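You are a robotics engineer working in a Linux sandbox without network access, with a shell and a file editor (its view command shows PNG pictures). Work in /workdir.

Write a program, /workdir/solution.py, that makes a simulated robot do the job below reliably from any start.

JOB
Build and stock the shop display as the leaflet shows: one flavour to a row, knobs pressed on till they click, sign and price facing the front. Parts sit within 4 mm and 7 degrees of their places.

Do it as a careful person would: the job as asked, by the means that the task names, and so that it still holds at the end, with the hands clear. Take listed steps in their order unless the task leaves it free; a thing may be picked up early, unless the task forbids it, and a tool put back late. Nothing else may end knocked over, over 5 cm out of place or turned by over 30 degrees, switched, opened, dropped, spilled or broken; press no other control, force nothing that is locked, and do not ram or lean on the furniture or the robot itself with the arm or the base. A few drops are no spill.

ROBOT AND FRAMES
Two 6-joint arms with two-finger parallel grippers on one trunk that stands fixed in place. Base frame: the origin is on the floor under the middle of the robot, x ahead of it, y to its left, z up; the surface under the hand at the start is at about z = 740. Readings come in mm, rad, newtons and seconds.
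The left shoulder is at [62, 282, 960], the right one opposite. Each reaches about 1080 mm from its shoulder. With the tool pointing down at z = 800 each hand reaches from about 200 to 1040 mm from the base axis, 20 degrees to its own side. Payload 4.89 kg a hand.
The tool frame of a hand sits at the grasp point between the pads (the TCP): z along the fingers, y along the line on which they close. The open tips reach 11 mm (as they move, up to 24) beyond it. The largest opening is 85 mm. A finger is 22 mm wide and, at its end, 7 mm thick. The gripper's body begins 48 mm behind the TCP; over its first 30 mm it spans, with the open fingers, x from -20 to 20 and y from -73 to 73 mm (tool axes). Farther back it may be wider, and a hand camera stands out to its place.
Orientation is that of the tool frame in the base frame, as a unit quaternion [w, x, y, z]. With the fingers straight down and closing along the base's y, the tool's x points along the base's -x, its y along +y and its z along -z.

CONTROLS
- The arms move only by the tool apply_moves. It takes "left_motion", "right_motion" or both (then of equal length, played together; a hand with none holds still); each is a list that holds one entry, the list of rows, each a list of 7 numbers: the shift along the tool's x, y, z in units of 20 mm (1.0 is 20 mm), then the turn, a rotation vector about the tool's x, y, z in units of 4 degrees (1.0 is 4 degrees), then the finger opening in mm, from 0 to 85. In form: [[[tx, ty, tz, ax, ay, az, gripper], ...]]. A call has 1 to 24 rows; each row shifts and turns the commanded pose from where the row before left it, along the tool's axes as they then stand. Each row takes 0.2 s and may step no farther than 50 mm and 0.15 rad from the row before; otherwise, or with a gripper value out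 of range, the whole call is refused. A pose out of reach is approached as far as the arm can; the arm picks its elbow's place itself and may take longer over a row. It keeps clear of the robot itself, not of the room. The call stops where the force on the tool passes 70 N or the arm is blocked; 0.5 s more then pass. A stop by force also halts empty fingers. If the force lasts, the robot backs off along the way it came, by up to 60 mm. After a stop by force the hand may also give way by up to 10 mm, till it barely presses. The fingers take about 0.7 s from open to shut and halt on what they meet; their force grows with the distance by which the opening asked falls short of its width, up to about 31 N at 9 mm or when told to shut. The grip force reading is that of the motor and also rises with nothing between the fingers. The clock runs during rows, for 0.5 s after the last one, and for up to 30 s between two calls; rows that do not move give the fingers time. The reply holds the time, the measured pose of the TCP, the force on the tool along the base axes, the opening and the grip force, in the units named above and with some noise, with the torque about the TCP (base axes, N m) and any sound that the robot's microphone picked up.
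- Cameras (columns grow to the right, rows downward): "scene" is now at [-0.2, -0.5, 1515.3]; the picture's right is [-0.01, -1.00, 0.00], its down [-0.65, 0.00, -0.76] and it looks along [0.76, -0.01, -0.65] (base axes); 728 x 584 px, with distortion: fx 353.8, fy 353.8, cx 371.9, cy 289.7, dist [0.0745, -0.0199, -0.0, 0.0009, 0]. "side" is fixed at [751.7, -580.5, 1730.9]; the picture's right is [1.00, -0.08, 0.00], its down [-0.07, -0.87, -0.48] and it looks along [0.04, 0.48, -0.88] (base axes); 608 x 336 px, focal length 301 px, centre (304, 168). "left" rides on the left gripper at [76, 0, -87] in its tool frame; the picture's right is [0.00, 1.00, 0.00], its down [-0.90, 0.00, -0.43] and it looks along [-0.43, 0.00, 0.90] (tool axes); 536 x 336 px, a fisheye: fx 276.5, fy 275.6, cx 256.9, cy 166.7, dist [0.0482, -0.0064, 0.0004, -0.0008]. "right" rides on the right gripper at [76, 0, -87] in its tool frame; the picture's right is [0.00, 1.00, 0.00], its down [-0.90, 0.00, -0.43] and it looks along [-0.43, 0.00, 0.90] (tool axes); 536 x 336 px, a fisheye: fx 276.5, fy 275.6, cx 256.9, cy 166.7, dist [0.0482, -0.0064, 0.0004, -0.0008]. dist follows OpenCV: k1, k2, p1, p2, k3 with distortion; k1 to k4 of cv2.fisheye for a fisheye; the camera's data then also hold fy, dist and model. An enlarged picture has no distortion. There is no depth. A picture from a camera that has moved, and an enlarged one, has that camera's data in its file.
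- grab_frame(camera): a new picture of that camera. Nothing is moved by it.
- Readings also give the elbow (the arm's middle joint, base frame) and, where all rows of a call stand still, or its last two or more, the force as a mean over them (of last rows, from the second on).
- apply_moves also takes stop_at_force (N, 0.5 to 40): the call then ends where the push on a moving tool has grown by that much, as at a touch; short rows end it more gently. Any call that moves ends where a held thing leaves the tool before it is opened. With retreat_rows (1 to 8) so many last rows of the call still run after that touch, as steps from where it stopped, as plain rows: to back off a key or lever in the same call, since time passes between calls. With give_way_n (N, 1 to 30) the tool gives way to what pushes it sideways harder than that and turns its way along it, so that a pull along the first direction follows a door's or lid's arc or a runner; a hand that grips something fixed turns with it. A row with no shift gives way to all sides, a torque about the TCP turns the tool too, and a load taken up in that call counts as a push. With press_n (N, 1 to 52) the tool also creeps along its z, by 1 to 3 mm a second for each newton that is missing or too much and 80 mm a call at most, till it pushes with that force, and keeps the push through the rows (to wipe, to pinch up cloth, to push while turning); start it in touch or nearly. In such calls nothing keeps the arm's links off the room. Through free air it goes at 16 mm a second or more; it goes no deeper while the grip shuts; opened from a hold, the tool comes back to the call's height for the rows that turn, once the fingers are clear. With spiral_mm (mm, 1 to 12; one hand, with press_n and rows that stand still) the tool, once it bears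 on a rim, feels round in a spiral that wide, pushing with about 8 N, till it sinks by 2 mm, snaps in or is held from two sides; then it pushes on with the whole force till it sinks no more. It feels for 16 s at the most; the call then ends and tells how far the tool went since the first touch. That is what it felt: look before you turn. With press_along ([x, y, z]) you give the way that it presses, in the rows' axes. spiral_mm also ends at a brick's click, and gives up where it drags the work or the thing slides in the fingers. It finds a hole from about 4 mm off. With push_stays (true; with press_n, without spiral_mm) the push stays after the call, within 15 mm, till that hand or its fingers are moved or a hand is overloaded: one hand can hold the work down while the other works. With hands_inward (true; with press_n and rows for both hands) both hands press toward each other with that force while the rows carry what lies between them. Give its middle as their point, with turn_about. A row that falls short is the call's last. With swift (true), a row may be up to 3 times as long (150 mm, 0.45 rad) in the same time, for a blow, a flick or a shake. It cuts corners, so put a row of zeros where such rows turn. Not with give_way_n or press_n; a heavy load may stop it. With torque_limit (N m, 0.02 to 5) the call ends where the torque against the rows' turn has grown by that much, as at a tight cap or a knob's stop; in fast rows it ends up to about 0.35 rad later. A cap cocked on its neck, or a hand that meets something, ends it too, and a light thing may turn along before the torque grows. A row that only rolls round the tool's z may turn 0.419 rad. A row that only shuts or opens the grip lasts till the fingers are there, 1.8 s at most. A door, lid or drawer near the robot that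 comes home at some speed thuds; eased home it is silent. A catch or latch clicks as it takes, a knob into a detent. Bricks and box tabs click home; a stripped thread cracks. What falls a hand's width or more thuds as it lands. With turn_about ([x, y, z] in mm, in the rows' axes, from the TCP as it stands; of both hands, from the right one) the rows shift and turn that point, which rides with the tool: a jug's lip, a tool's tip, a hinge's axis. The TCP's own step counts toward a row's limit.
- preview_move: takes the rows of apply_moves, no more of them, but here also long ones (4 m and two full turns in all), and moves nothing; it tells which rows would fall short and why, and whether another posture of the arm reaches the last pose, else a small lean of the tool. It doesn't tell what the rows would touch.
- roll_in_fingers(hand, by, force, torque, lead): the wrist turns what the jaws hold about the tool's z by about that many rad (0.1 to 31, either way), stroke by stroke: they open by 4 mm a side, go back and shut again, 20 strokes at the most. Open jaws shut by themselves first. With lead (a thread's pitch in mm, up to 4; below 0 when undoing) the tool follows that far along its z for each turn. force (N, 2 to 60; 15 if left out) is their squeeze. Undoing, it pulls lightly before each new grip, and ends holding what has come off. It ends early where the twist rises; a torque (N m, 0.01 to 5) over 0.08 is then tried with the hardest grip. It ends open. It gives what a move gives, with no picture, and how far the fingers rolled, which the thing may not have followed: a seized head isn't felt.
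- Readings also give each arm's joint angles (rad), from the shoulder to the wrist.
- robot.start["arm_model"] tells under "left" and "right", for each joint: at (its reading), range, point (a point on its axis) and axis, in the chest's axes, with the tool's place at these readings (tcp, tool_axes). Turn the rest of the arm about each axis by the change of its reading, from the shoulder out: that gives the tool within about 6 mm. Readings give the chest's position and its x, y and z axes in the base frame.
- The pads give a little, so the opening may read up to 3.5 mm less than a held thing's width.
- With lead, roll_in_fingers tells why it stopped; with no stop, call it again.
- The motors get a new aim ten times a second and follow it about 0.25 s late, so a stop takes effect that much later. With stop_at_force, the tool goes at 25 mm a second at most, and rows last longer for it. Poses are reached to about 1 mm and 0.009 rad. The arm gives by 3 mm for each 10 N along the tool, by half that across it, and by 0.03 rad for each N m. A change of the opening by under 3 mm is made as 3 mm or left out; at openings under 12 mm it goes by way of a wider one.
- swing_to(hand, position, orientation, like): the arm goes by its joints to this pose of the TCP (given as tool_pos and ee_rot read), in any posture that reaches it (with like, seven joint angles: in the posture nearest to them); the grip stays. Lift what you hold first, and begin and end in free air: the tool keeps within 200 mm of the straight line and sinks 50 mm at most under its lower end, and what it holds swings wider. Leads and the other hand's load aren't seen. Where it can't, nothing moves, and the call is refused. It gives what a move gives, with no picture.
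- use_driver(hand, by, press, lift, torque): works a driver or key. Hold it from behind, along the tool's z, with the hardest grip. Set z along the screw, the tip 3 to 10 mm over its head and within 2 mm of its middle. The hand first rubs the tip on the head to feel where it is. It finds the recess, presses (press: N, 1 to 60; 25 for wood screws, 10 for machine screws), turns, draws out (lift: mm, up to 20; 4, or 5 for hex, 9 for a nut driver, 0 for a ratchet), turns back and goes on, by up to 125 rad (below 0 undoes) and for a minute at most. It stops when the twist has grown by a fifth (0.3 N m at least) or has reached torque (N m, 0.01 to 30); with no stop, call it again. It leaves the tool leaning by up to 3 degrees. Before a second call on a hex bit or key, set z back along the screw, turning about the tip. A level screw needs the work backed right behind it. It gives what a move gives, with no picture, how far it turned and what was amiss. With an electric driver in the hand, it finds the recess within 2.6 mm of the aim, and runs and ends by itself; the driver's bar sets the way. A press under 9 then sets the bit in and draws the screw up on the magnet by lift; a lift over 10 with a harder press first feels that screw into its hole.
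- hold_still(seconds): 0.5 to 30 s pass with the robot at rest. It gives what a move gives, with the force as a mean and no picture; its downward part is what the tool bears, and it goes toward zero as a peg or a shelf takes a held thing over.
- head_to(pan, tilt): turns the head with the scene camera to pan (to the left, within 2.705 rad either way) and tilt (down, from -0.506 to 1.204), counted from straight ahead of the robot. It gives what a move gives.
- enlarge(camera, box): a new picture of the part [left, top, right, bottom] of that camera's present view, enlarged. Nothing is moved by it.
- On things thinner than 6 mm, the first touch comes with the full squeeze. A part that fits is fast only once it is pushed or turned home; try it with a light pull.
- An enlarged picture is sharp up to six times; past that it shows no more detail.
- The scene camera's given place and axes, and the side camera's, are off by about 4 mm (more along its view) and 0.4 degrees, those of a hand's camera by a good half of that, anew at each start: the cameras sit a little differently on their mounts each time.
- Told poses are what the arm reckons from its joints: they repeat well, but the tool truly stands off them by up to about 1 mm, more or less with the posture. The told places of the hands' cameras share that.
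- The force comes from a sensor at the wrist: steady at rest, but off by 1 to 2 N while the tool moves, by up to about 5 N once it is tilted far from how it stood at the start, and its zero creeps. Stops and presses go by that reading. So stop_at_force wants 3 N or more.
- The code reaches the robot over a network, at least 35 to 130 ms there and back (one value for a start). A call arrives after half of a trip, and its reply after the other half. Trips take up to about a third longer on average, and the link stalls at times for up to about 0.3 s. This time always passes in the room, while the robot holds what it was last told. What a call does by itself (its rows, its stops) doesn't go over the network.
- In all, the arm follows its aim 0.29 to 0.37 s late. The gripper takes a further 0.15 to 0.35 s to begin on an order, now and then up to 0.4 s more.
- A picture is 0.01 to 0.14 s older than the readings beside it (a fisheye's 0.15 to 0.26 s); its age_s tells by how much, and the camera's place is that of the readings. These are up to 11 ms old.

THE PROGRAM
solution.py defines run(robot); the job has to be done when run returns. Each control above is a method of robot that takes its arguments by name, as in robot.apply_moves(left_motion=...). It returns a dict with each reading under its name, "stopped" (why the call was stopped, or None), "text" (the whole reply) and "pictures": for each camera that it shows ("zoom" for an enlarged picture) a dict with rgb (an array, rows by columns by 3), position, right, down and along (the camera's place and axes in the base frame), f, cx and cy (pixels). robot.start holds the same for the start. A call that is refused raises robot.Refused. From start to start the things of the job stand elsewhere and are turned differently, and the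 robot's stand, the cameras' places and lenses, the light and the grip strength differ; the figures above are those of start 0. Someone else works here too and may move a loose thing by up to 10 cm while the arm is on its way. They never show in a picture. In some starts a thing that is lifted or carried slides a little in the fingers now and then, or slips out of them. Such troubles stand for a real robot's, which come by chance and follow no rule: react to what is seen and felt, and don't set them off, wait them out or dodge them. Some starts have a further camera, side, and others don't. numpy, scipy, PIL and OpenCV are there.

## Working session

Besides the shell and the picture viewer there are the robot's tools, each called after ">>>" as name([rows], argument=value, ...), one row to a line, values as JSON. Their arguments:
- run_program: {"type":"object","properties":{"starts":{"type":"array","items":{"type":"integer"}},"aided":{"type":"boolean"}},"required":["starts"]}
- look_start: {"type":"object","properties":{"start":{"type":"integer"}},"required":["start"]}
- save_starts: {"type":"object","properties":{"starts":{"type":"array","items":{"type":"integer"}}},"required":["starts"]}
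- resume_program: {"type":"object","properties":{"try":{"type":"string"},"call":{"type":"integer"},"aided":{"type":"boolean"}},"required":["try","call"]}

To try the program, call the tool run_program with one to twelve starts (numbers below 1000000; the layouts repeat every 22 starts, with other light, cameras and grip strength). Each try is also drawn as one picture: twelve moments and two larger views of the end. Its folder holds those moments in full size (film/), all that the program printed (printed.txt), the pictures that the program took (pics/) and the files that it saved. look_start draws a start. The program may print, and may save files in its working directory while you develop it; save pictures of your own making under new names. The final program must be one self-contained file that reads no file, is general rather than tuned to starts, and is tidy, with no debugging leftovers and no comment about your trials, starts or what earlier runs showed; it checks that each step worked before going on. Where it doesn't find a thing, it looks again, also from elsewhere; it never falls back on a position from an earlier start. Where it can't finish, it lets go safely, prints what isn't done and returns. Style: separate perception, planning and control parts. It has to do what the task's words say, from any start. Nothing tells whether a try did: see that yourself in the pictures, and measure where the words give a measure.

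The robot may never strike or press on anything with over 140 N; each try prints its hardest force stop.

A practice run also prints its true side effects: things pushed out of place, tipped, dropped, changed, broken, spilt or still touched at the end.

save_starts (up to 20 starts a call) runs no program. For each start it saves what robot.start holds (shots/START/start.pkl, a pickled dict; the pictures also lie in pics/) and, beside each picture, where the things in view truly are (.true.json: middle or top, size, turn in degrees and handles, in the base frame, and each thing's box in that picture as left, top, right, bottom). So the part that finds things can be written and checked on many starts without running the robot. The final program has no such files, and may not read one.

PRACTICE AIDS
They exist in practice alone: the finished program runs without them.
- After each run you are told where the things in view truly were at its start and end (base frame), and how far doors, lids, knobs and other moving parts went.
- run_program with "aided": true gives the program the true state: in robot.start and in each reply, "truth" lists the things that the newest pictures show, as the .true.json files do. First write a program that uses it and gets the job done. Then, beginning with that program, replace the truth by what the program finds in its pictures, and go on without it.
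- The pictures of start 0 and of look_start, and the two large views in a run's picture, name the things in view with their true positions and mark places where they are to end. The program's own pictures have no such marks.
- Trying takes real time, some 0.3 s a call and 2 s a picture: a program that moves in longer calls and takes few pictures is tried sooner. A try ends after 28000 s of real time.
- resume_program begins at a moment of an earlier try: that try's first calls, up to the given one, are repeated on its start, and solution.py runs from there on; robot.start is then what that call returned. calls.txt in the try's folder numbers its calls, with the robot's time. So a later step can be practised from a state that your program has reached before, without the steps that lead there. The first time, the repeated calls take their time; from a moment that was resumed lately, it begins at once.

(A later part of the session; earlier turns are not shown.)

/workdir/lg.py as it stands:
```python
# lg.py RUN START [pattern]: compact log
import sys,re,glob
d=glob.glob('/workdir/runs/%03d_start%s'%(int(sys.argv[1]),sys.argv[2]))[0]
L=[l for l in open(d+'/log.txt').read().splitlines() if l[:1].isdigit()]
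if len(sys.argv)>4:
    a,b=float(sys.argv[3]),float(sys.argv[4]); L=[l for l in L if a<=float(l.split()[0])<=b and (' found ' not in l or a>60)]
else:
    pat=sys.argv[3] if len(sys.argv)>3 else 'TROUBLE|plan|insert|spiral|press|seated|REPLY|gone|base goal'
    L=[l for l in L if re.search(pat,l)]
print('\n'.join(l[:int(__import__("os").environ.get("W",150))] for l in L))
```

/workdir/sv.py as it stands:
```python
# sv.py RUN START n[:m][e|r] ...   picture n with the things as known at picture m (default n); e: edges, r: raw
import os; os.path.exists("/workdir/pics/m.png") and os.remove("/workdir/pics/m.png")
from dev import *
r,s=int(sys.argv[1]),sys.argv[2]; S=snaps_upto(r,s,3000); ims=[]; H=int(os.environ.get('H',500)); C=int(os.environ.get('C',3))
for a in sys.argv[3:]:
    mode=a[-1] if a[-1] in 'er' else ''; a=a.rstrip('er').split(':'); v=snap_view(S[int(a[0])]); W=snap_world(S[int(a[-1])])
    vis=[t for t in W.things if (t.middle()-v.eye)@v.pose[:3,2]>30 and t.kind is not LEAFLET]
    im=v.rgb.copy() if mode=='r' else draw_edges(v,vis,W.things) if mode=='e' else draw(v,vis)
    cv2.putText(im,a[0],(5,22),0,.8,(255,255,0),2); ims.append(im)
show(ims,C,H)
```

View /workdir/runs/018_start1/film.png

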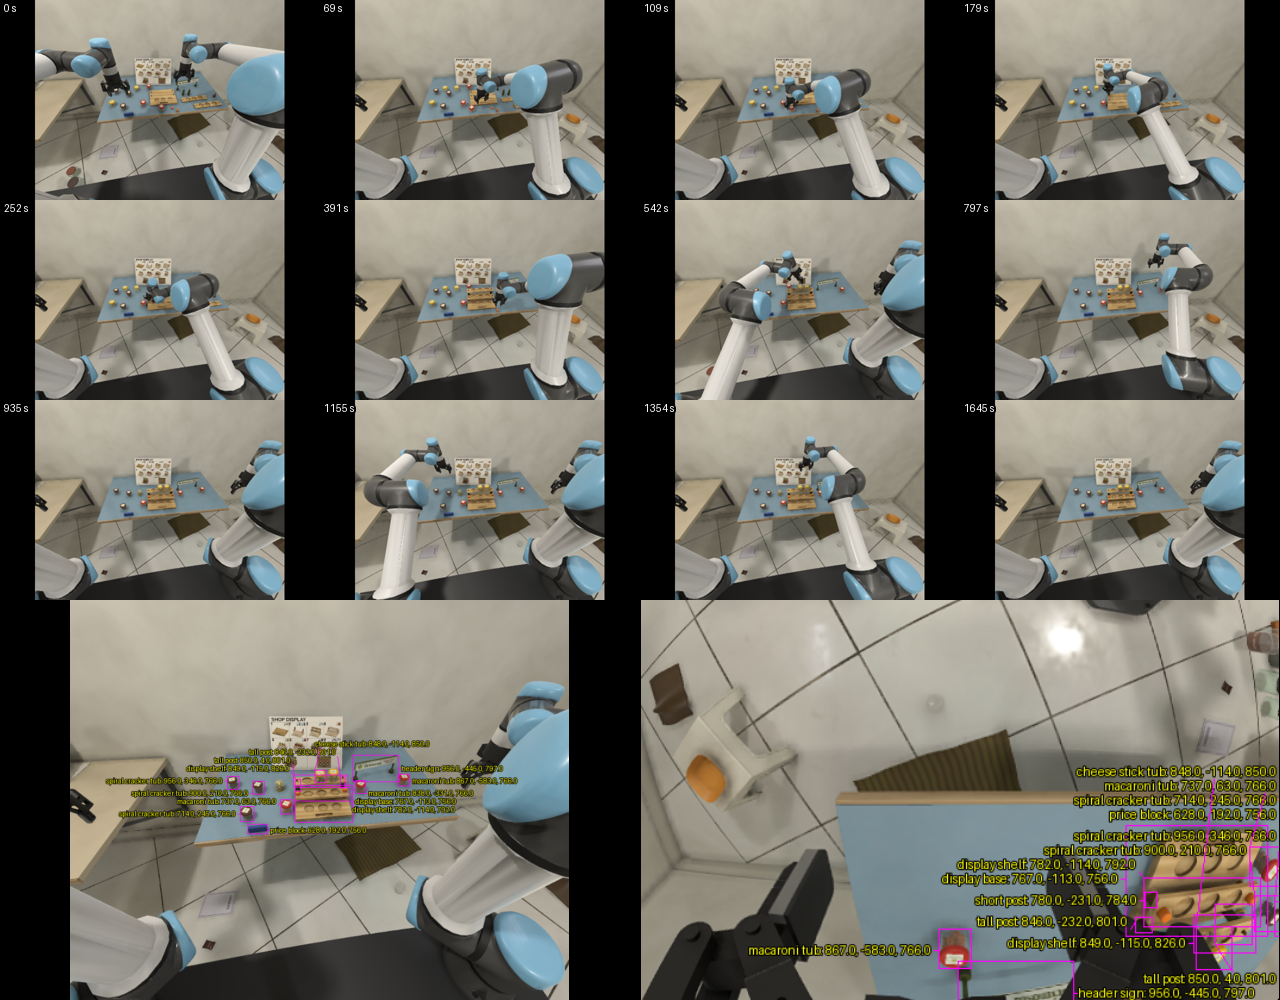

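```bash
cd /workdir && W=150 python3 lg.py 18 1 545 760 | grep -v "settle" | head -70; awk '{t=$2+0} t>552 && t<570' runs/018_start1/moves.txt | cut -c1-170
```

```text
548 pic 287 left
553 pic 290 left
556 gripped yellow tub 51.60 [0.1 -0.3 -0.2]
562 REPLY stopped in row 10 (left hand): the held thing left the tool; the commanded pose is now the measured one {'heard': 'thud'}
562 TROUBLE the yellow tub slipped in the fingers
570 pic 298 scene
570 pic 299 scene
570 pic 300 scene
570 found yellow tub [1204.0 21.7 792.0] -1.00 0.30 0.40 0.00
579 pic 303 right
582 pic 305 right
595 pic 309 left
603 pic 312 right
607 pic 314 right
607 not seen brown tub [957.3 345.0] 0.00 0.00
616 pic 317 left
625 pic 320 right
625 not seen red tub [994.6 -2.7] 0.00 0.00
629 pic 322 right
629 not seen brown tub [957.3 345.0] 0.00 0.00
629 not seen brown tub [900.8 210.1] 0.00 0.00
640 pic 325 left
640 found yellow tub [1073.3 48.3 763.5] 0.06 0.35 0.47 0.49
640 found yellow tub [1160.9 -1.4 792.0] -1.00 0.37 0.47 0.00
650 pic 328 left
657 pic 331 left
657 TROUBLE the yellow tub is not seen from close by
666 pic 335 scene
666 pic 336 scene
666 pic 337 scene
666 found yellow tub [1204.5 21.6 792.0] -1.00 0.32 0.42 0.00
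673 pic 339 right
676 pic 341 right
687 pic 344 left
695 pic 347 right
699 pic 349 right
699 not seen brown tub [957.3 345.0] 0.00 0.00
708 pic 352 left
717 pic 355 right
717 not seen red tub [994.6 -2.7] 0.00 0.00
721 pic 357 right
721 not seen brown tub [957.3 345.0] 0.00 0.00
721 not seen brown tub [905.0 211.7] 0.00 0.00
732 pic 360 left
732 found yellow tub [1070.4 48.4 763.5] 0.06 0.35 0.48 0.49
732 found yellow tub [1161.1 -1.0 792.0] -1.00 0.37 0.53 0.00
741 pic 363 left
749 pic 366 left
749   lies yellow tub 0.00 [1082.9 -9.5 756.9] -0.02 0.48 -0.11
749   lies yellow tub 0.00 [1082.9 -9.5 756.9] -0.02 0.48 0.19
749 plan left yellow tub False red tub right 3.80 [-0.6 0.0 32.0]
#289 552.8 l [773.1 351.7 796.4] [0.0 0.0 -1.5] gap 64.5 F [0.1 -0.6 0.1] T [0.08, 0.06, 0.02] {'stop_at_force': 7.0}  
#291 554.1 l [773.5 351.9 793.9] [0.4 0.3 -1.6] gap 64.5 F [0.4 0.0 -0.1] T [0.01, 0.1, 0.01]   
#292 556.5 l [773.4 351.9 794.0] [0.3 0.3 -1.5] gap 51.6 F [0.2 0.2 -0.2] T [-0.02, 0.08, 0.0]   
#293 558.9 l [774.0 351.7 858.4] [0.9 0.1 -2.1] gap 51.6 F [0.0 -0.3 -0.7] T [0.03, 0.02, 0.01]   
#294 561.6 l [798.1 132.5 941.4] [0.0 0.0 0.0] gap 0.0 F [0.3 -0.3 -1.0] T [0.03, 0.05, -0.01]  stopped in row 10 (left hand): the held thing left the tool; the commanded
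#295 563.6 l [798.1 132.7 941.5] [0.0 0.2 0.1] gap 0.0 F [0.4 -0.3 -0.9] T [0.04, 0.06, -0.01]   
#296 565.3 l [797.8 132.6 966.7] [-0.3 0.1 0.3] gap 0.0 F [0.2 0.0 -1.3] T [-0.02, 0.0, 0.0]   
```

```bash
cd /workdir && H=520 python3 sv.py 18 1 299r 300r 309r 317r 325 331
```

```text
(no output)
```

View /workdir/pics/m.png

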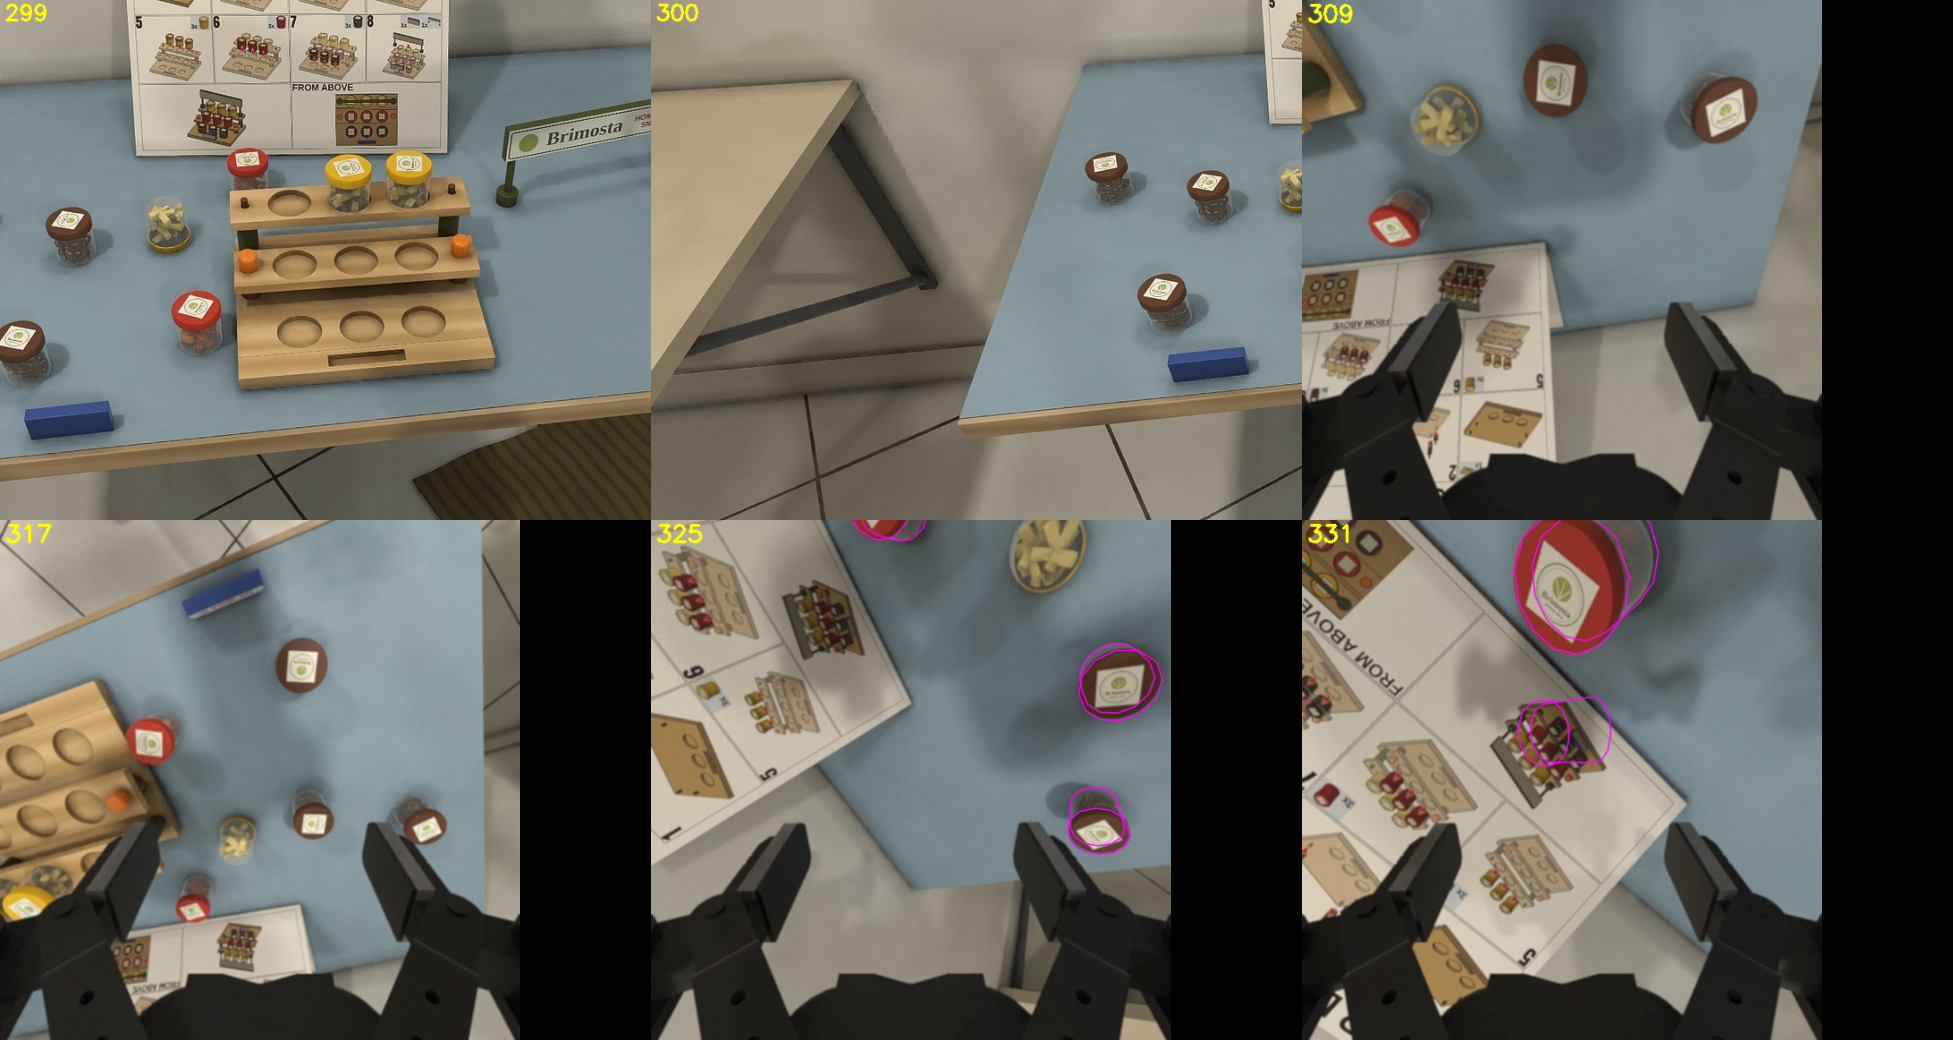

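```bash
cd /workdir && for r in "118 126" "226 233" "368 380"; do set -- $r; awk -v a=$1 -v b=$2 '{t=$2+0} t>a && t<b' runs/018_start102/moves.txt | cut -c1-190; echo; done; W=150 python3 lg.py 18 102 120 235 | grep -v "settle\|display" | head -70;
```

```text
#48 118.7 r [677.0 -66.7 768.2] [0.4 0.9 2.2] gap 21.4 F [0.0 0.0 1.2] T [0.0, -0.01, 0.0]   
#49 121.0 r [676.5 -66.9 833.0] [-0.1 0.7 2.0] gap 21.4 F [0.0 -0.1 -0.4] T [0.01, 0.0, -0.01]   
#50 123.1 r [814.7 -267.3 833.9] [0.0 0.0 0.0] gap 0.0 F [-0.6 0.0 -0.2] T [-0.01, -0.08, 0.0]  stopped in row 8 (right hand): the held thing left the tool; the commanded  
#51 125.0 r [814.9 -267.6 833.7] [0.2 -0.3 -0.2] gap 0.0 F [-0.6 0.1 0.3] T [-0.02, -0.09, 0.0]   

#96 228.9 r [952.1 -364.8 872.4] [-1.7 -2.5 -9.6] gap 28.1 F [0.3 -0.1 11.0] T [-0.16, -0.06, 0.08]   
#99 231.2 r [946.8 -356.2 878.3] [0.0 0.0 0.0] gap 24.6 F [0.0 -0.6 2.9] T [-0.02, 0.02, -0.02]  stopped in row 3 (right hand): the held thing left the tool; the commanded  

#179 368.2 r [765.3 -390.6 809.1] [-0.2 0.4 0.0] gap 69.8 F [-0.4 0.3 0.7] T [-0.04, -0.06, -0.01]   
#181 371.6 r [765.6 -390.3 763.0] [0.1 0.7 -0.1] gap 69.8 F [-0.2 -0.1 0.6] T [0.02, -0.06, -0.01] {'stop_at_force': 7.0}  
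#183 372.9 r [765.8 -391.5 761.1] [-0.2 0.4 -0.0] gap 69.8 F [-0.8 0.1 0.4] T [0.0, -0.13, 0.0]   
#184 374.8 r [766.3 -391.5 761.3] [0.3 0.4 0.2] gap 58.1 F [-0.8 0.2 1.9] T [0.3, -0.08, 0.06]   
#185 376.3 r [766.2 -391.3 807.2] [0.0 0.0 0.0] gap 31.6 F [0.2 0.3 0.2] T [-0.05, 0.02, -0.03]  stopped in row 5 (right hand): the held thing left the tool; the commanded  
#186 378.2 r [766.1 -391.3 807.2] [-0.1 0.0 0.0] gap 0.0 F [-0.3 0.4 0.3] T [-0.08, -0.06, -0.02]   
#187 379.9 r [766.0 -391.3 832.0] [-0.2 0.0 -0.2] gap 0.0 F [-0.4 0.2 0.4] T [-0.03, -0.06, -0.04]   

123 REPLY stopped in row 8 (right hand): the held thing left the tool; the commanded pose is now the measured one {}
123 TROUBLE the knob slipped in the fingers
132 pic 54 scene
132 pic 55 scene
132 pic 56 scene
132 found knob [780.6 -193.4 740.0] 1.00 1.00 1.00 0.00
132 found knob [789.5 -195.9 751.0] 0.00 1.00 1.00 0.00
132 found knob [779.6 -194.1 760.0] -1.00 0.56 1.00 0.89
132 found knob [761.5 -189.5 760.0] 1.00 1.00 1.00 0.98
132 found knob [767.2 -191.0 771.0] -0.00 1.00 1.00 0.99
132 found knob [758.7 -188.9 780.0] -1.00 0.56 1.00 0.93
132 base goal [779.0 -85.0] -90.41
141 pic 59 right
141 not seen tall post [1038.1 -303.3] 0.00 0.00
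145 pic 61 right
149 gripped base 20.70 [-0.3 -0.3 0.1]
158 pic 67 right
158 plan left tall post True tall post right 4.99 [-100.6 0.0 -16.0]
168 pic 70 right
173 pic 73 right
176 gripped tall post 23.80 [-0.2 -0.1 -0.0]
185 pic 79 right
185   fit tall post 0.99 98 [-0.1 0.1 -0.2 -0.2 -0.0 -0.0]
193 pic 85 right
193   fit tall post 0.99 98 [0.0 0.4 -0.4 -0.1 -0.0 0.0]
197 insert left tall post True 10.51 [0.6 1.4 2.0]
198 pic 90 right
198   fit tall post 0.95 98 [0.0 0.1 -0.3 -0.2 0.0 -0.0]
200 insert left tall post True 10.17 [-0.3 0.8 0.0]
218 REPLY None {'the right tool went since the first touch': [0.7, 0.8, -0.9]}
218 spiral -0.93
223 pic 95 right
223   fit tall post 0.77 137 [-0.5 -1.3 -0.2 0.2 0.0 -0.0]
223   fit tall post 0.93 91 [4.5 -3.1 -5.3 -1.2 -3.7 0.0]
223   fit tall post 0.93 87 [4.2 -3.0 -4.3 -1.2 -3.7 0.0]
223   fit tall post 0.93 85 [4.0 -2.9 -3.3 -1.2 -3.6 0.0]
223   fit tall post 0.30 135 [-0.6 -1.5 8.8 0.2 2.5 0.1]
223   fit tall post 0.93 91 [4.0 -3.1 -3.7 -1.3 -3.6 0.0]
223   fit tall post 0.94 89 [4.1 -3.1 -4.2 -1.3 -3.6 0.0]
223   fit tall post 0.54 134 [2.0 -3.0 12.0 -1.4 0.3 0.1]
223 seated left tall post 1.38 0.22 [-1.4 0.4 -0.2]
223 plan right tall post False header sign right 2.32 [-90.7 0.0 -8.0]
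229 pic 97 scene
229 pic 98 right
231 REPLY stopped in row 3 (right hand): the held thing left the tool; the commanded pose is now the measured one {}
231 TROUBLE the right arm stopped: stopped in row 3 (right hand): the held thing left the tool; the commanded pose is now the measured one
231 plan right tall post False header sign right 2.07 [-90.7 0.0 -8.0]
234 pic 101 scene
234 pic 102 right
```

```bash
cd /workdir && W=150 python3 lg.py 18 102 372 400 | grep -v "settle\|display" | head -30; W=150 python3 lg.py 18 102 490 545 | grep -v "settle\|display" | head -40;
```

```text
372 pic 182 right
375 gripped shelf 58.10 [0.3 0.2 0.0]
376 REPLY stopped in row 5 (right hand): the held thing left the tool; the commanded pose is now the measured one {}
376 TROUBLE the shelf slipped in the fingers
385 pic 189 scene
385 pic 190 scene
385 pic 191 scene
385 found shelf [763.8 -390.7 740.0] 1.00 0.89 1.00 0.94
385 found shelf [755.8 -219.2 760.1] 1.00 0.32 0.54 0.00
385 not seen knob [761.5 -189.5] 0.00 0.00
394 pic 194 right
399 pic 196 right
399   lies shelf 0.00 [764.0 -390.4 739.6] 1.00 0.93 0.93
399   lies shelf 0.00 [764.0 -390.4 739.6] 1.00 0.93 0.93
399   lies shelf 0.00 [764.0 -390.4 739.6] 1.00 0.93 0.93
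399   lies shelf 0.00 [764.0 -390.4 739.6] 1.00 0.93 0.93
399 plan middle shelf True shelf right 1.70 [89.3 0.0 -0.0]
490 insert top shelf True -0.08 [-0.2 0.8 1.7]
494 pic 254 right
494 pic 255 scene
494   fit shelf 0.99 621 [0.0 -0.1 0.1 0.1 -0.0 0.1]
494 seated top shelf 0.57 0.13 [0.3 0.5 0.1]
502 pic 258 right
507 pic 260 right
507 TROUBLE the knob is not seen from close by
512 pic 262 scene
512 pic 263 scene
512 pic 264 scene
512 found knob [710.1 -211.9 740.0] 1.00 1.00 1.00 0.00
512 found knob [716.9 -214.5 751.0] 0.00 1.00 1.00 1.00
512 found knob [708.7 -212.4 760.0] -1.00 0.53 1.00 0.90
512 found knob [691.9 -207.4 759.8] 1.00 1.00 1.00 1.00
512 found knob [697.8 -209.0 770.8] 0.00 1.00 1.00 0.98
512 found knob [689.3 -206.8 779.8] -1.00 0.53 1.00 0.90
520 pic 266 right
525 pic 268 right
525   lies knob 0.00 [704.0 -214.7 747.7] 0.17 0.66 0.76
525   lies knob 0.00 [704.0 -214.7 747.7] 0.17 0.66 0.76
525   lies knob 0.00 [693.5 -199.3 764.2] 0.30 0.79 0.84
525   lies knob 0.00 [693.5 -199.3 764.2] 0.30 0.79 0.87
525   lies knob 19.84 [691.5 -206.9 761.0] 1.00 1.00 0.99
525   lies knob 19.84 [691.5 -206.9 761.0] 1.00 1.00 0.97
525   lies knob 19.84 [691.5 -206.9 761.0] 1.00 1.00 0.98
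525   lies knob 19.84 [691.5 -206.9 761.0] 1.00 1.00 0.97
525   lies knob 19.84 [699.1 -212.0 768.9] -0.05 0.64 0.96
525   lies knob 19.84 [699.1 -212.0 768.9] -0.05 0.64 0.96
525   lies knob 19.84 [692.7 -197.7 769.5] -0.04 0.67 0.92
525   lies knob 19.84 [692.7 -197.7 769.5] -0.04 0.67 0.93
525 plan left knob True knob right 2.43 [19.3 -0.0 0.0]
530 pic 270 right
534 pic 272 right
537 gripped knob 21.40 [-0.2 -0.3 -0.3]
543 pic 277 right
543   seat short post 0.42 26 [-1.3 0.1 -0.1 0.0 -0.1 0.0]
543   fit knob 1.00 62 [-0.4 -0.2 -0.3 -0.0 0.0 -0.0]
```

```bash
cd /workdir && wc -l src/*.py && cat src/a_geometry.py src/b_kit.py
```

```text
   223 src/a_geometry.py
   185 src/b_kit.py
   118 src/c_robot.py
   473 src/d_perception.py
   348 src/d_world.py
   425 src/e_planning.py
   119 src/f_control.py
   475 src/g_job.py
    31 src/z_debug.py
  2397 total
"""Build and stock the shop display shown on the leaflet.

The file has five parts: geometry, models of the kit and the robot, perception,
planning and control.  Lengths are in mm and angles in rad; poses are 4 x 4 matrices.
"""
import itertools
from dataclasses import dataclass, field
from functools import cached_property, lru_cache

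import cv2
import numpy as np
from scipy.spatial.transform import Rotation

# ======================================================================================
# Geometry
# ======================================================================================

DEG = np.pi / 180
EX, EY, EZ = np.eye(3)


def make_pose(position=(0, 0, 0), rotation=None):
    pose = np.eye(4)
    pose[:3, 3] = position
    if rotation is not None:
        pose[:3, :3] = rotation
    return pose


def shift(x=0.0, y=0.0, z=0.0):
    return make_pose((x, y, z))


def turn(rotvec, about=(0, 0, 0)):
    rotation = Rotation.from_rotvec(rotvec).as_matrix()
    return make_pose(about - rotation @ about, rotation)


def flat_pose(x, y, z, yaw):
    return shift(x, y, z) @ turn(EZ * yaw)


def raised(poses, height):
    return shift(z=height) @ poses


def inverse(pose):
    return np.linalg.inv(pose)


def transform(pose, points):
    """Points moved by one pose, or by each pose of a stack."""
    points = np.asarray(points, float)
    offset = pose[..., None, :3, 3] if pose.ndim > 2 else pose[:3, 3]
    return points @ np.swapaxes(pose[..., :3, :3], -1, -2) + offset


def rotvec_of(pose):
    return Rotation.from_matrix(pose[..., :3, :3]).as_rotvec()


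def yaw_of(pose):
    return np.arctan2(pose[..., 1, 0], pose[..., 0, 0])


def wrap(angle, period=2 * np.pi):
    return (angle + period / 2) % period - period / 2


def length(vectors):
    return np.linalg.norm(vectors, axis=-1)


def unit(vectors):
    return vectors / np.maximum(length(vectors)[..., None], 1e-9)


def dot(a, b):
    return np.sum(a * b, axis=-1)


def angle_between(a, b):
    return np.arctan2(length(np.cross(a, b)), dot(a, b))


def swing(a, b):
    """Rotation vector of the shortest turn from direction a to direction b."""
    return unit(np.cross(a, b)) * angle_between(a, b)


def spread(half, step):
    """Evenly spaced values from -half to half, no farther apart than step."""
    count = int(np.ceil(2 * half / step - 1e-6)) + 1
    return np.linspace(-half, half, count) if count > 1 else np.zeros(1)


def lattice(*axes):
    return np.stack(np.meshgrid(*axes, indexing="ij"), -1).reshape(-1, len(axes))


def ring(count):
    angles = (np.arange(count) + 0.5) * 2 * np.pi / count
    return np.stack([np.cos(angles), np.sin(angles), np.zeros(count)], -1)


def circle(centre, radius):
    """A polygon around a point, seen from above."""
    return centre[:2] + radius * ring(8)[:, :2]


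@dataclass
class Solid:
    """A box, or a cylinder along its own z."""
    pose: np.ndarray
    half: np.ndarray
    round: bool = False
    colours: tuple = ()
    fillets: tuple = (0.0, 0.0)

    def moved(self, pose):
        return Solid(pose @ self.pose, self.half, self.round, self.colours, self.fillets)

    def grown(self, margin):
        return Solid(self.pose, self.half + margin, self.round)

    def corners(self):
        if self.round:
            local = np.vstack([ring(12) + EZ, ring(12) - EZ])
        else:
            local = lattice(*[(-1, 1)] * 3)
        return transform(self.pose, local * self.half)

    def lowest(self):
        drops = np.abs(self.pose[2, :3]) * self.half
        return self.pose[2, 3] - drops[2] - (length(drops[:2]) if self.round else drops[:2].sum())

    def distance(self, points):
        gap = np.abs(transform(inverse(self.pose), points))
        if self.round:
            gap = np.stack([length(gap[:, :2]), gap[:, 2]], -1) - self.half[1:]
        else:
            gap = gap - self.half
        return length(np.maximum(gap, 0)) + np.minimum(gap.max(-1), 0)

    def hides(self, eye, points, grow=0.0):
        """Whether the solid, grown by a margin, lies between the eye and each point."""
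        back = inverse(self.pose)
        start = transform(back, eye)
        ray = transform(back, points) - start
        ray = np.where(np.abs(ray) < 1e-9, 1e-9, ray)
        half = self.half + grow
        low, high = (-half - start) / ray, (half - start) / ray
        enter, leave = np.minimum(low, high), np.maximum(low, high)
        if self.round:
            a, b = dot(ray[:, :2], ray[:, :2]), ray[:, :2] @ start[:2]
            square = b * b - a * (start[:2] @ start[:2] - half[0] ** 2)
            root = np.sqrt(np.maximum(square, 0))
            enter[:, 0], leave[:, 0] = (-b - root) / a, (-b + root) / a
        enter, leave = enter.max(-1), leave.min(-1)
        return (enter < leave) & (enter < 1) & (enter > 0)

    def spheres(self, spacing=1.7):
        """Rows of centre and radius that fill the solid, its corners included."""
        radius = self.half.min()
        step = max(spacing * radius, 6.0)
        centres = lattice(*[spread(half - radius, step) for half in self.half])
        if self.round:
            centres = centres[length(centres[:, :2]) <= self.half[0] - radius + 1e-6]
        corners = self.corners()
        return np.vstack([np.c_[transform(self.pose, centres), np.full(len(centres), radius)],
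                          np.c_[corners, np.zeros(len(corners))]])


def box(xs, ys, zs, *colours, fillet=0.0):
    spans = np.array([xs, ys, zs], float)
    return Solid(make_pose(spans.mean(1)), np.abs(spans[:, 1] - spans[:, 0]) / 2, False, colours,
                 (fillet, fillet))


def cylinder(x, y, zs, diameter, *colours, fillets=(0.0, 0.0)):
    half = np.array([diameter, diameter, zs[1] - zs[0]]) / 2
    return Solid(shift(x, y, np.mean(zs)), half, True, colours, fillets)


def bar(start, end, width, depth=None):
    """A cylinder from start to end or, given a depth, a box."""
    start, end = np.asarray(start, float), np.asarray(end, float)
    along = end - start
    pose = make_pose((start + end) / 2) @ turn(swing(EZ, along * np.sign(along[2] or 1)))
    return Solid(pose, np.array([width, depth or width, length(along)]) / 2, depth is None)


def hidden(solids, eye, points, grow=0.0):
    """Whether any of the solids lies between the eye and each point."""
    result = np.zeros(len(points), bool)
    rays = unit(points - eye)
    for solid in solids:
        middle = solid.pose[:3, 3] - eye
        reach = length(solid.half + grow)
        near = np.flatnonzero((middle @ middle - (rays @ middle) ** 2 < reach ** 2) & ~result)
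        if len(near):
            result[near] = solid.hides(eye, points[near], grow)
    return result


def clearance(solids, centres, radii, limit=30.0):
    """Least gap, up to limit, between the solids and each set of spheres in a stack."""
    count, size = centres.shape[:2]
    points, radii = centres.reshape(-1, 3), np.tile(radii, count)
    gaps = np.full(len(points), limit)
    bounds = [(corners.min(0) - 1, corners.max(0) + 1) for corners in (s.corners() for s in solids)]
    top = max((high[2] for _, high in bounds), default=-np.inf)
    low_ones = np.flatnonzero(points[:, 2] - radii < top + limit)
    points, radii = points[low_ones], radii[low_ones]
    x, y, z = points.T
    reach = radii + limit
    for solid, (low, high) in zip(solids, bounds):
        near = np.flatnonzero((y + reach > low[1]) & (y - reach < high[1]) & (x + reach > low[0])
                              & (x - reach < high[0]) & (z - reach < high[2]))
        if len(near):
            found = solid.distance(points[near]) - radii[near]
            gaps[low_ones[near]] = np.minimum(gaps[low_ones[near]], found)
    return gaps.reshape(count, size).min(1)


# ======================================================================================
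# Model of the kit.  Each part has its origin in the middle of its underside,
# x along its length and its front toward -y.
# ======================================================================================

TABLE = 740.0
PEG_X, MIDDLE_ROW, BACK_ROW, BASE_ROW, SLOT_ROW = 118.0, 15.0, 81.0, -51.0, -97.0
POCKET_XS, POCKET_DEPTH = (-68.0, 0.0, 68.0), 8.0
BASE_HEIGHT, SHELF_HEIGHT = 20.0, 12.0
SHORT_HEIGHT, TALL_HEIGHT, PEG_LENGTH, PIN_LENGTH = 26.0, 60.0, 13.0, 23.0


@dataclass(eq=False)
class Kind:
    """Shape and colours of a part.

    It looks the same after a turn by period; 0 means round.  Falls are the angles about
    its x, in degrees, at which it comes to rest when it is knocked over.
    """
    name: str
    solids: list
    period: float = 0.0
    hollows: tuple = ()
    labels: tuple = ()
    falls: tuple = ()

    @cached_property
    def corners(self):
        return np.vstack([solid.corners() for solid in self.solids])

    @cached_property
    def spheres(self):
        return np.vstack([solid.spheres() for solid in self.solids])

    @cached_property
    def middle(self):
        return (self.corners.min(0) + self.corners.max(0)) / 2

    @cached_property
    def size(self):
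        return np.ptp(self.corners, axis=0)

    @cached_property
    def rests(self):
        """The ways in which it can rest on a level, with its middle over the origin; upright first."""
        fallen = [turn(EX * angle * DEG) @ shift(*-self.middle) for angle in self.falls]
        return [np.eye(4)] + [raised(pose, -min(solid.moved(pose).lowest() for solid in self.solids))
                              for pose in fallen]


def pockets(y, top):
    return [cylinder(x, y, (top - POCKET_DEPTH, top), 48.6, "wood") for x in POCKET_XS]


def post(name, height, colour):
    return Kind(name, [cylinder(0, 0, (0, height), 24, colour, fillets=(0.5, 0.5)),
                       cylinder(0, 0, (height, height + PIN_LENGTH), 8, "brown", fillets=(0, 1.5))], falls=(90,))


def tub(name, colour):
    return Kind(name, [cylinder(0, 0, (42, 52), 52, colour, fillets=(0, 1.5)),
                       cylinder(0, 0, (0, 42), 47)],
                labels=[cylinder(0, 0, (52, 52.1), 43, colour, "white"),
                        cylinder(0, 0, (52, 52.2), 28, "white", "print")], falls=(86.6, 180))


BASE = Kind("base",
            [box((-135, 135), (-112, 112), (0, BASE_HEIGHT), "wood")]
            + [cylinder(x, y, (BASE_HEIGHT, BASE_HEIGHT + PEG_LENGTH), 8, "brown", fillets=(0, 1.5))
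               for x in (-PEG_X, PEG_X) for y in (MIDDLE_ROW, BACK_ROW)], 2 * np.pi,
            hollows=pockets(BASE_ROW, BASE_HEIGHT)
            + [box((-40.8, 40.8), (SLOT_ROW - 7.8, SLOT_ROW + 7.8),
                   (BASE_HEIGHT - POCKET_DEPTH, BASE_HEIGHT), "wood")])
SHELF = Kind("shelf", [box((-135, 135), (-29, 29), (0, SHELF_HEIGHT), "wood")], np.pi,
             hollows=pockets(0, SHELF_HEIGHT)
             + [cylinder(x, 0, (0, SHELF_HEIGHT), 9.6, "wood") for x in (-PEG_X, PEG_X)])
SHORT_POST = post("short post", SHORT_HEIGHT, "brown")
TALL_POST = post("tall post", TALL_HEIGHT, "green")
KNOB = Kind("knob", [cylinder(0, 0, (0, 20), 22, "orange", fillets=(0.3, 5))],
            labels=[cylinder(0, 0, (-0.1, 0), 9, "brown", "black")], falls=(90, 180))
SIGN = Kind("header sign",
            [box((-130, 130), (-6, 6), (68, 114), "green")]
            + [cylinder(x, 0, (0, 17), 28, "green", fillets=(0.5, 1)) for x in (-PEG_X, PEG_X)]
            + [cylinder(x, 0, (17, 68), 10, "green") for x in (-PEG_X, PEG_X)], 2 * np.pi,
            labels=[box((-130, 130), (-6.1, -6), (68, 114), "white", "print", "brown", "black")],
            falls=(94, -94))
PRICE = Kind("price block", [box((-40, 40), (-7, 7), (0, 32), "blue")], 2 * np.pi,
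             labels=[box((-40, 40), (-7.1, -7), (0, 32), "white", "red", "brown", "wood", "black")],
             falls=(90, -90))
TUBS = YELLOW_TUB, RED_TUB, BROWN_TUB = [tub(colour + " tub", colour) for colour in ("yellow", "red", "brown")]
LEAFLET = Kind("leaflet",
               [box((-212, 212), (0, 3), (0, 304), "white", "wood", "print").moved(shift(y=-95) @ turn(EX * -30.5 * DEG)),
                box((-212, 212), (-3, 0), (0, 262)).moved(shift(y=97) @ turn(EX * 8 * DEG))], 2 * np.pi)

KIT = {BASE: 1, SHELF: 2, LEAFLET: 1, SIGN: 1, YELLOW_TUB: 3, RED_TUB: 3, BROWN_TUB: 3, PRICE: 1,
       TALL_POST: 2, SHORT_POST: 2, KNOB: 2}


@dataclass(eq=False)
class Thing:
    """A part, and whether it is known for sure which way up and round it is."""
    kind: Kind
    pose: np.ndarray
    sure: bool = True

    @property
    def upright(self):
        return self.pose[2, 2] > 0.8

    def solids(self):
        return [solid.moved(self.pose) for solid in self.kind.solids]

    def middle(self):
        return transform(self.pose, self.kind.middle)


def solids_of(things):
    return [solid for thing in things for solid in thing.solids()]


@dataclass(eq=False)
class Place:
    """Where a part belongs, in the base's frame, how deep it goes in and what carries it."""
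    name: str
    kind: Kind
    pose: np.ndarray
    depth: float
    supports: tuple = ()
    thing: Thing = None
    clicked: bool = False


def leaflet_steps():
    """The places in the display, grouped by the leaflet's steps from the second on."""
    sides = (("left", -PEG_X), ("right", PEG_X))
    middle, top = BASE_HEIGHT + SHORT_HEIGHT, BASE_HEIGHT + TALL_HEIGHT
    stub = PIN_LENGTH - SHELF_HEIGHT

    def posts(kind, y):
        return [Place(f"{side} {kind.name}", kind, shift(x, y, BASE_HEIGHT), PEG_LENGTH) for side, x in sides]

    def row(kind, y, level, *supports):
        return [Place(f"{side} {kind.name}", kind, shift(x, y, level - POCKET_DEPTH), POCKET_DEPTH, supports)
                for side, x in zip(("left", "middle", "right"), POCKET_XS)][::-1]

    tall, short = posts(TALL_POST, BACK_ROW), posts(SHORT_POST, MIDDLE_ROW)
    middle_shelf = Place("middle shelf", SHELF, shift(0, MIDDLE_ROW, middle), PIN_LENGTH, tuple(short))
    top_shelf = Place("top shelf", SHELF, shift(0, BACK_ROW, top), PIN_LENGTH, tuple(tall))
    knobs = [Place(f"{side} knob", KNOB, shift(x, MIDDLE_ROW, middle + SHELF_HEIGHT), stub, (under,))
             for (side, x), under in zip(sides, short)]
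    return [tall + short,
            [middle_shelf, top_shelf],
            knobs,
            row(YELLOW_TUB, BACK_ROW, top + SHELF_HEIGHT, top_shelf),
            row(RED_TUB, MIDDLE_ROW, middle + SHELF_HEIGHT, middle_shelf),
            row(BROWN_TUB, BASE_ROW, BASE_HEIGHT),
            [Place("price block", PRICE, shift(0, SLOT_ROW, BASE_HEIGHT - POCKET_DEPTH), POCKET_DEPTH),
             Place("header sign", SIGN, shift(0, BACK_ROW, top + SHELF_HEIGHT), stub, tuple(tall))]]


def equivalents(kind, pose, count=36):
    """The poses in which a kind looks the same as in the given one."""
    angles = np.arange(0, 2 * np.pi - 1e-6, kind.period or 2 * np.pi / count)
    return pose @ resting(np.c_[np.zeros((len(angles), 2)), angles], shift(z=-TABLE))


def resting(spots, rest):
    """Poses on the table from rows of x, y and yaw, for a thing that rests in the given way."""
    poses = np.tile(np.eye(4), (len(spots), 1, 1))
    poses[:, :2, 3], poses[:, 2, 3] = spots[:, :2], TABLE
    poses[:, 0, 0] = poses[:, 1, 1] = np.cos(spots[:, 2])
    poses[:, 1, 0] = np.sin(spots[:, 2])
    poses[:, 0, 1] = -poses[:, 1, 0]
    return poses @ rest


def misfit(kind, pose, goal):
    """How far a part is from a pose: its middle in mm, and its turn in rad."""
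    error = inverse(goal) @ pose
    turned = angle_between(error[:3, 2], EZ)
    if kind.period:
        turned = np.hypot(turned, wrap(yaw_of(error), kind.period))
    return length(transform(error, kind.middle) - kind.middle), turned
```

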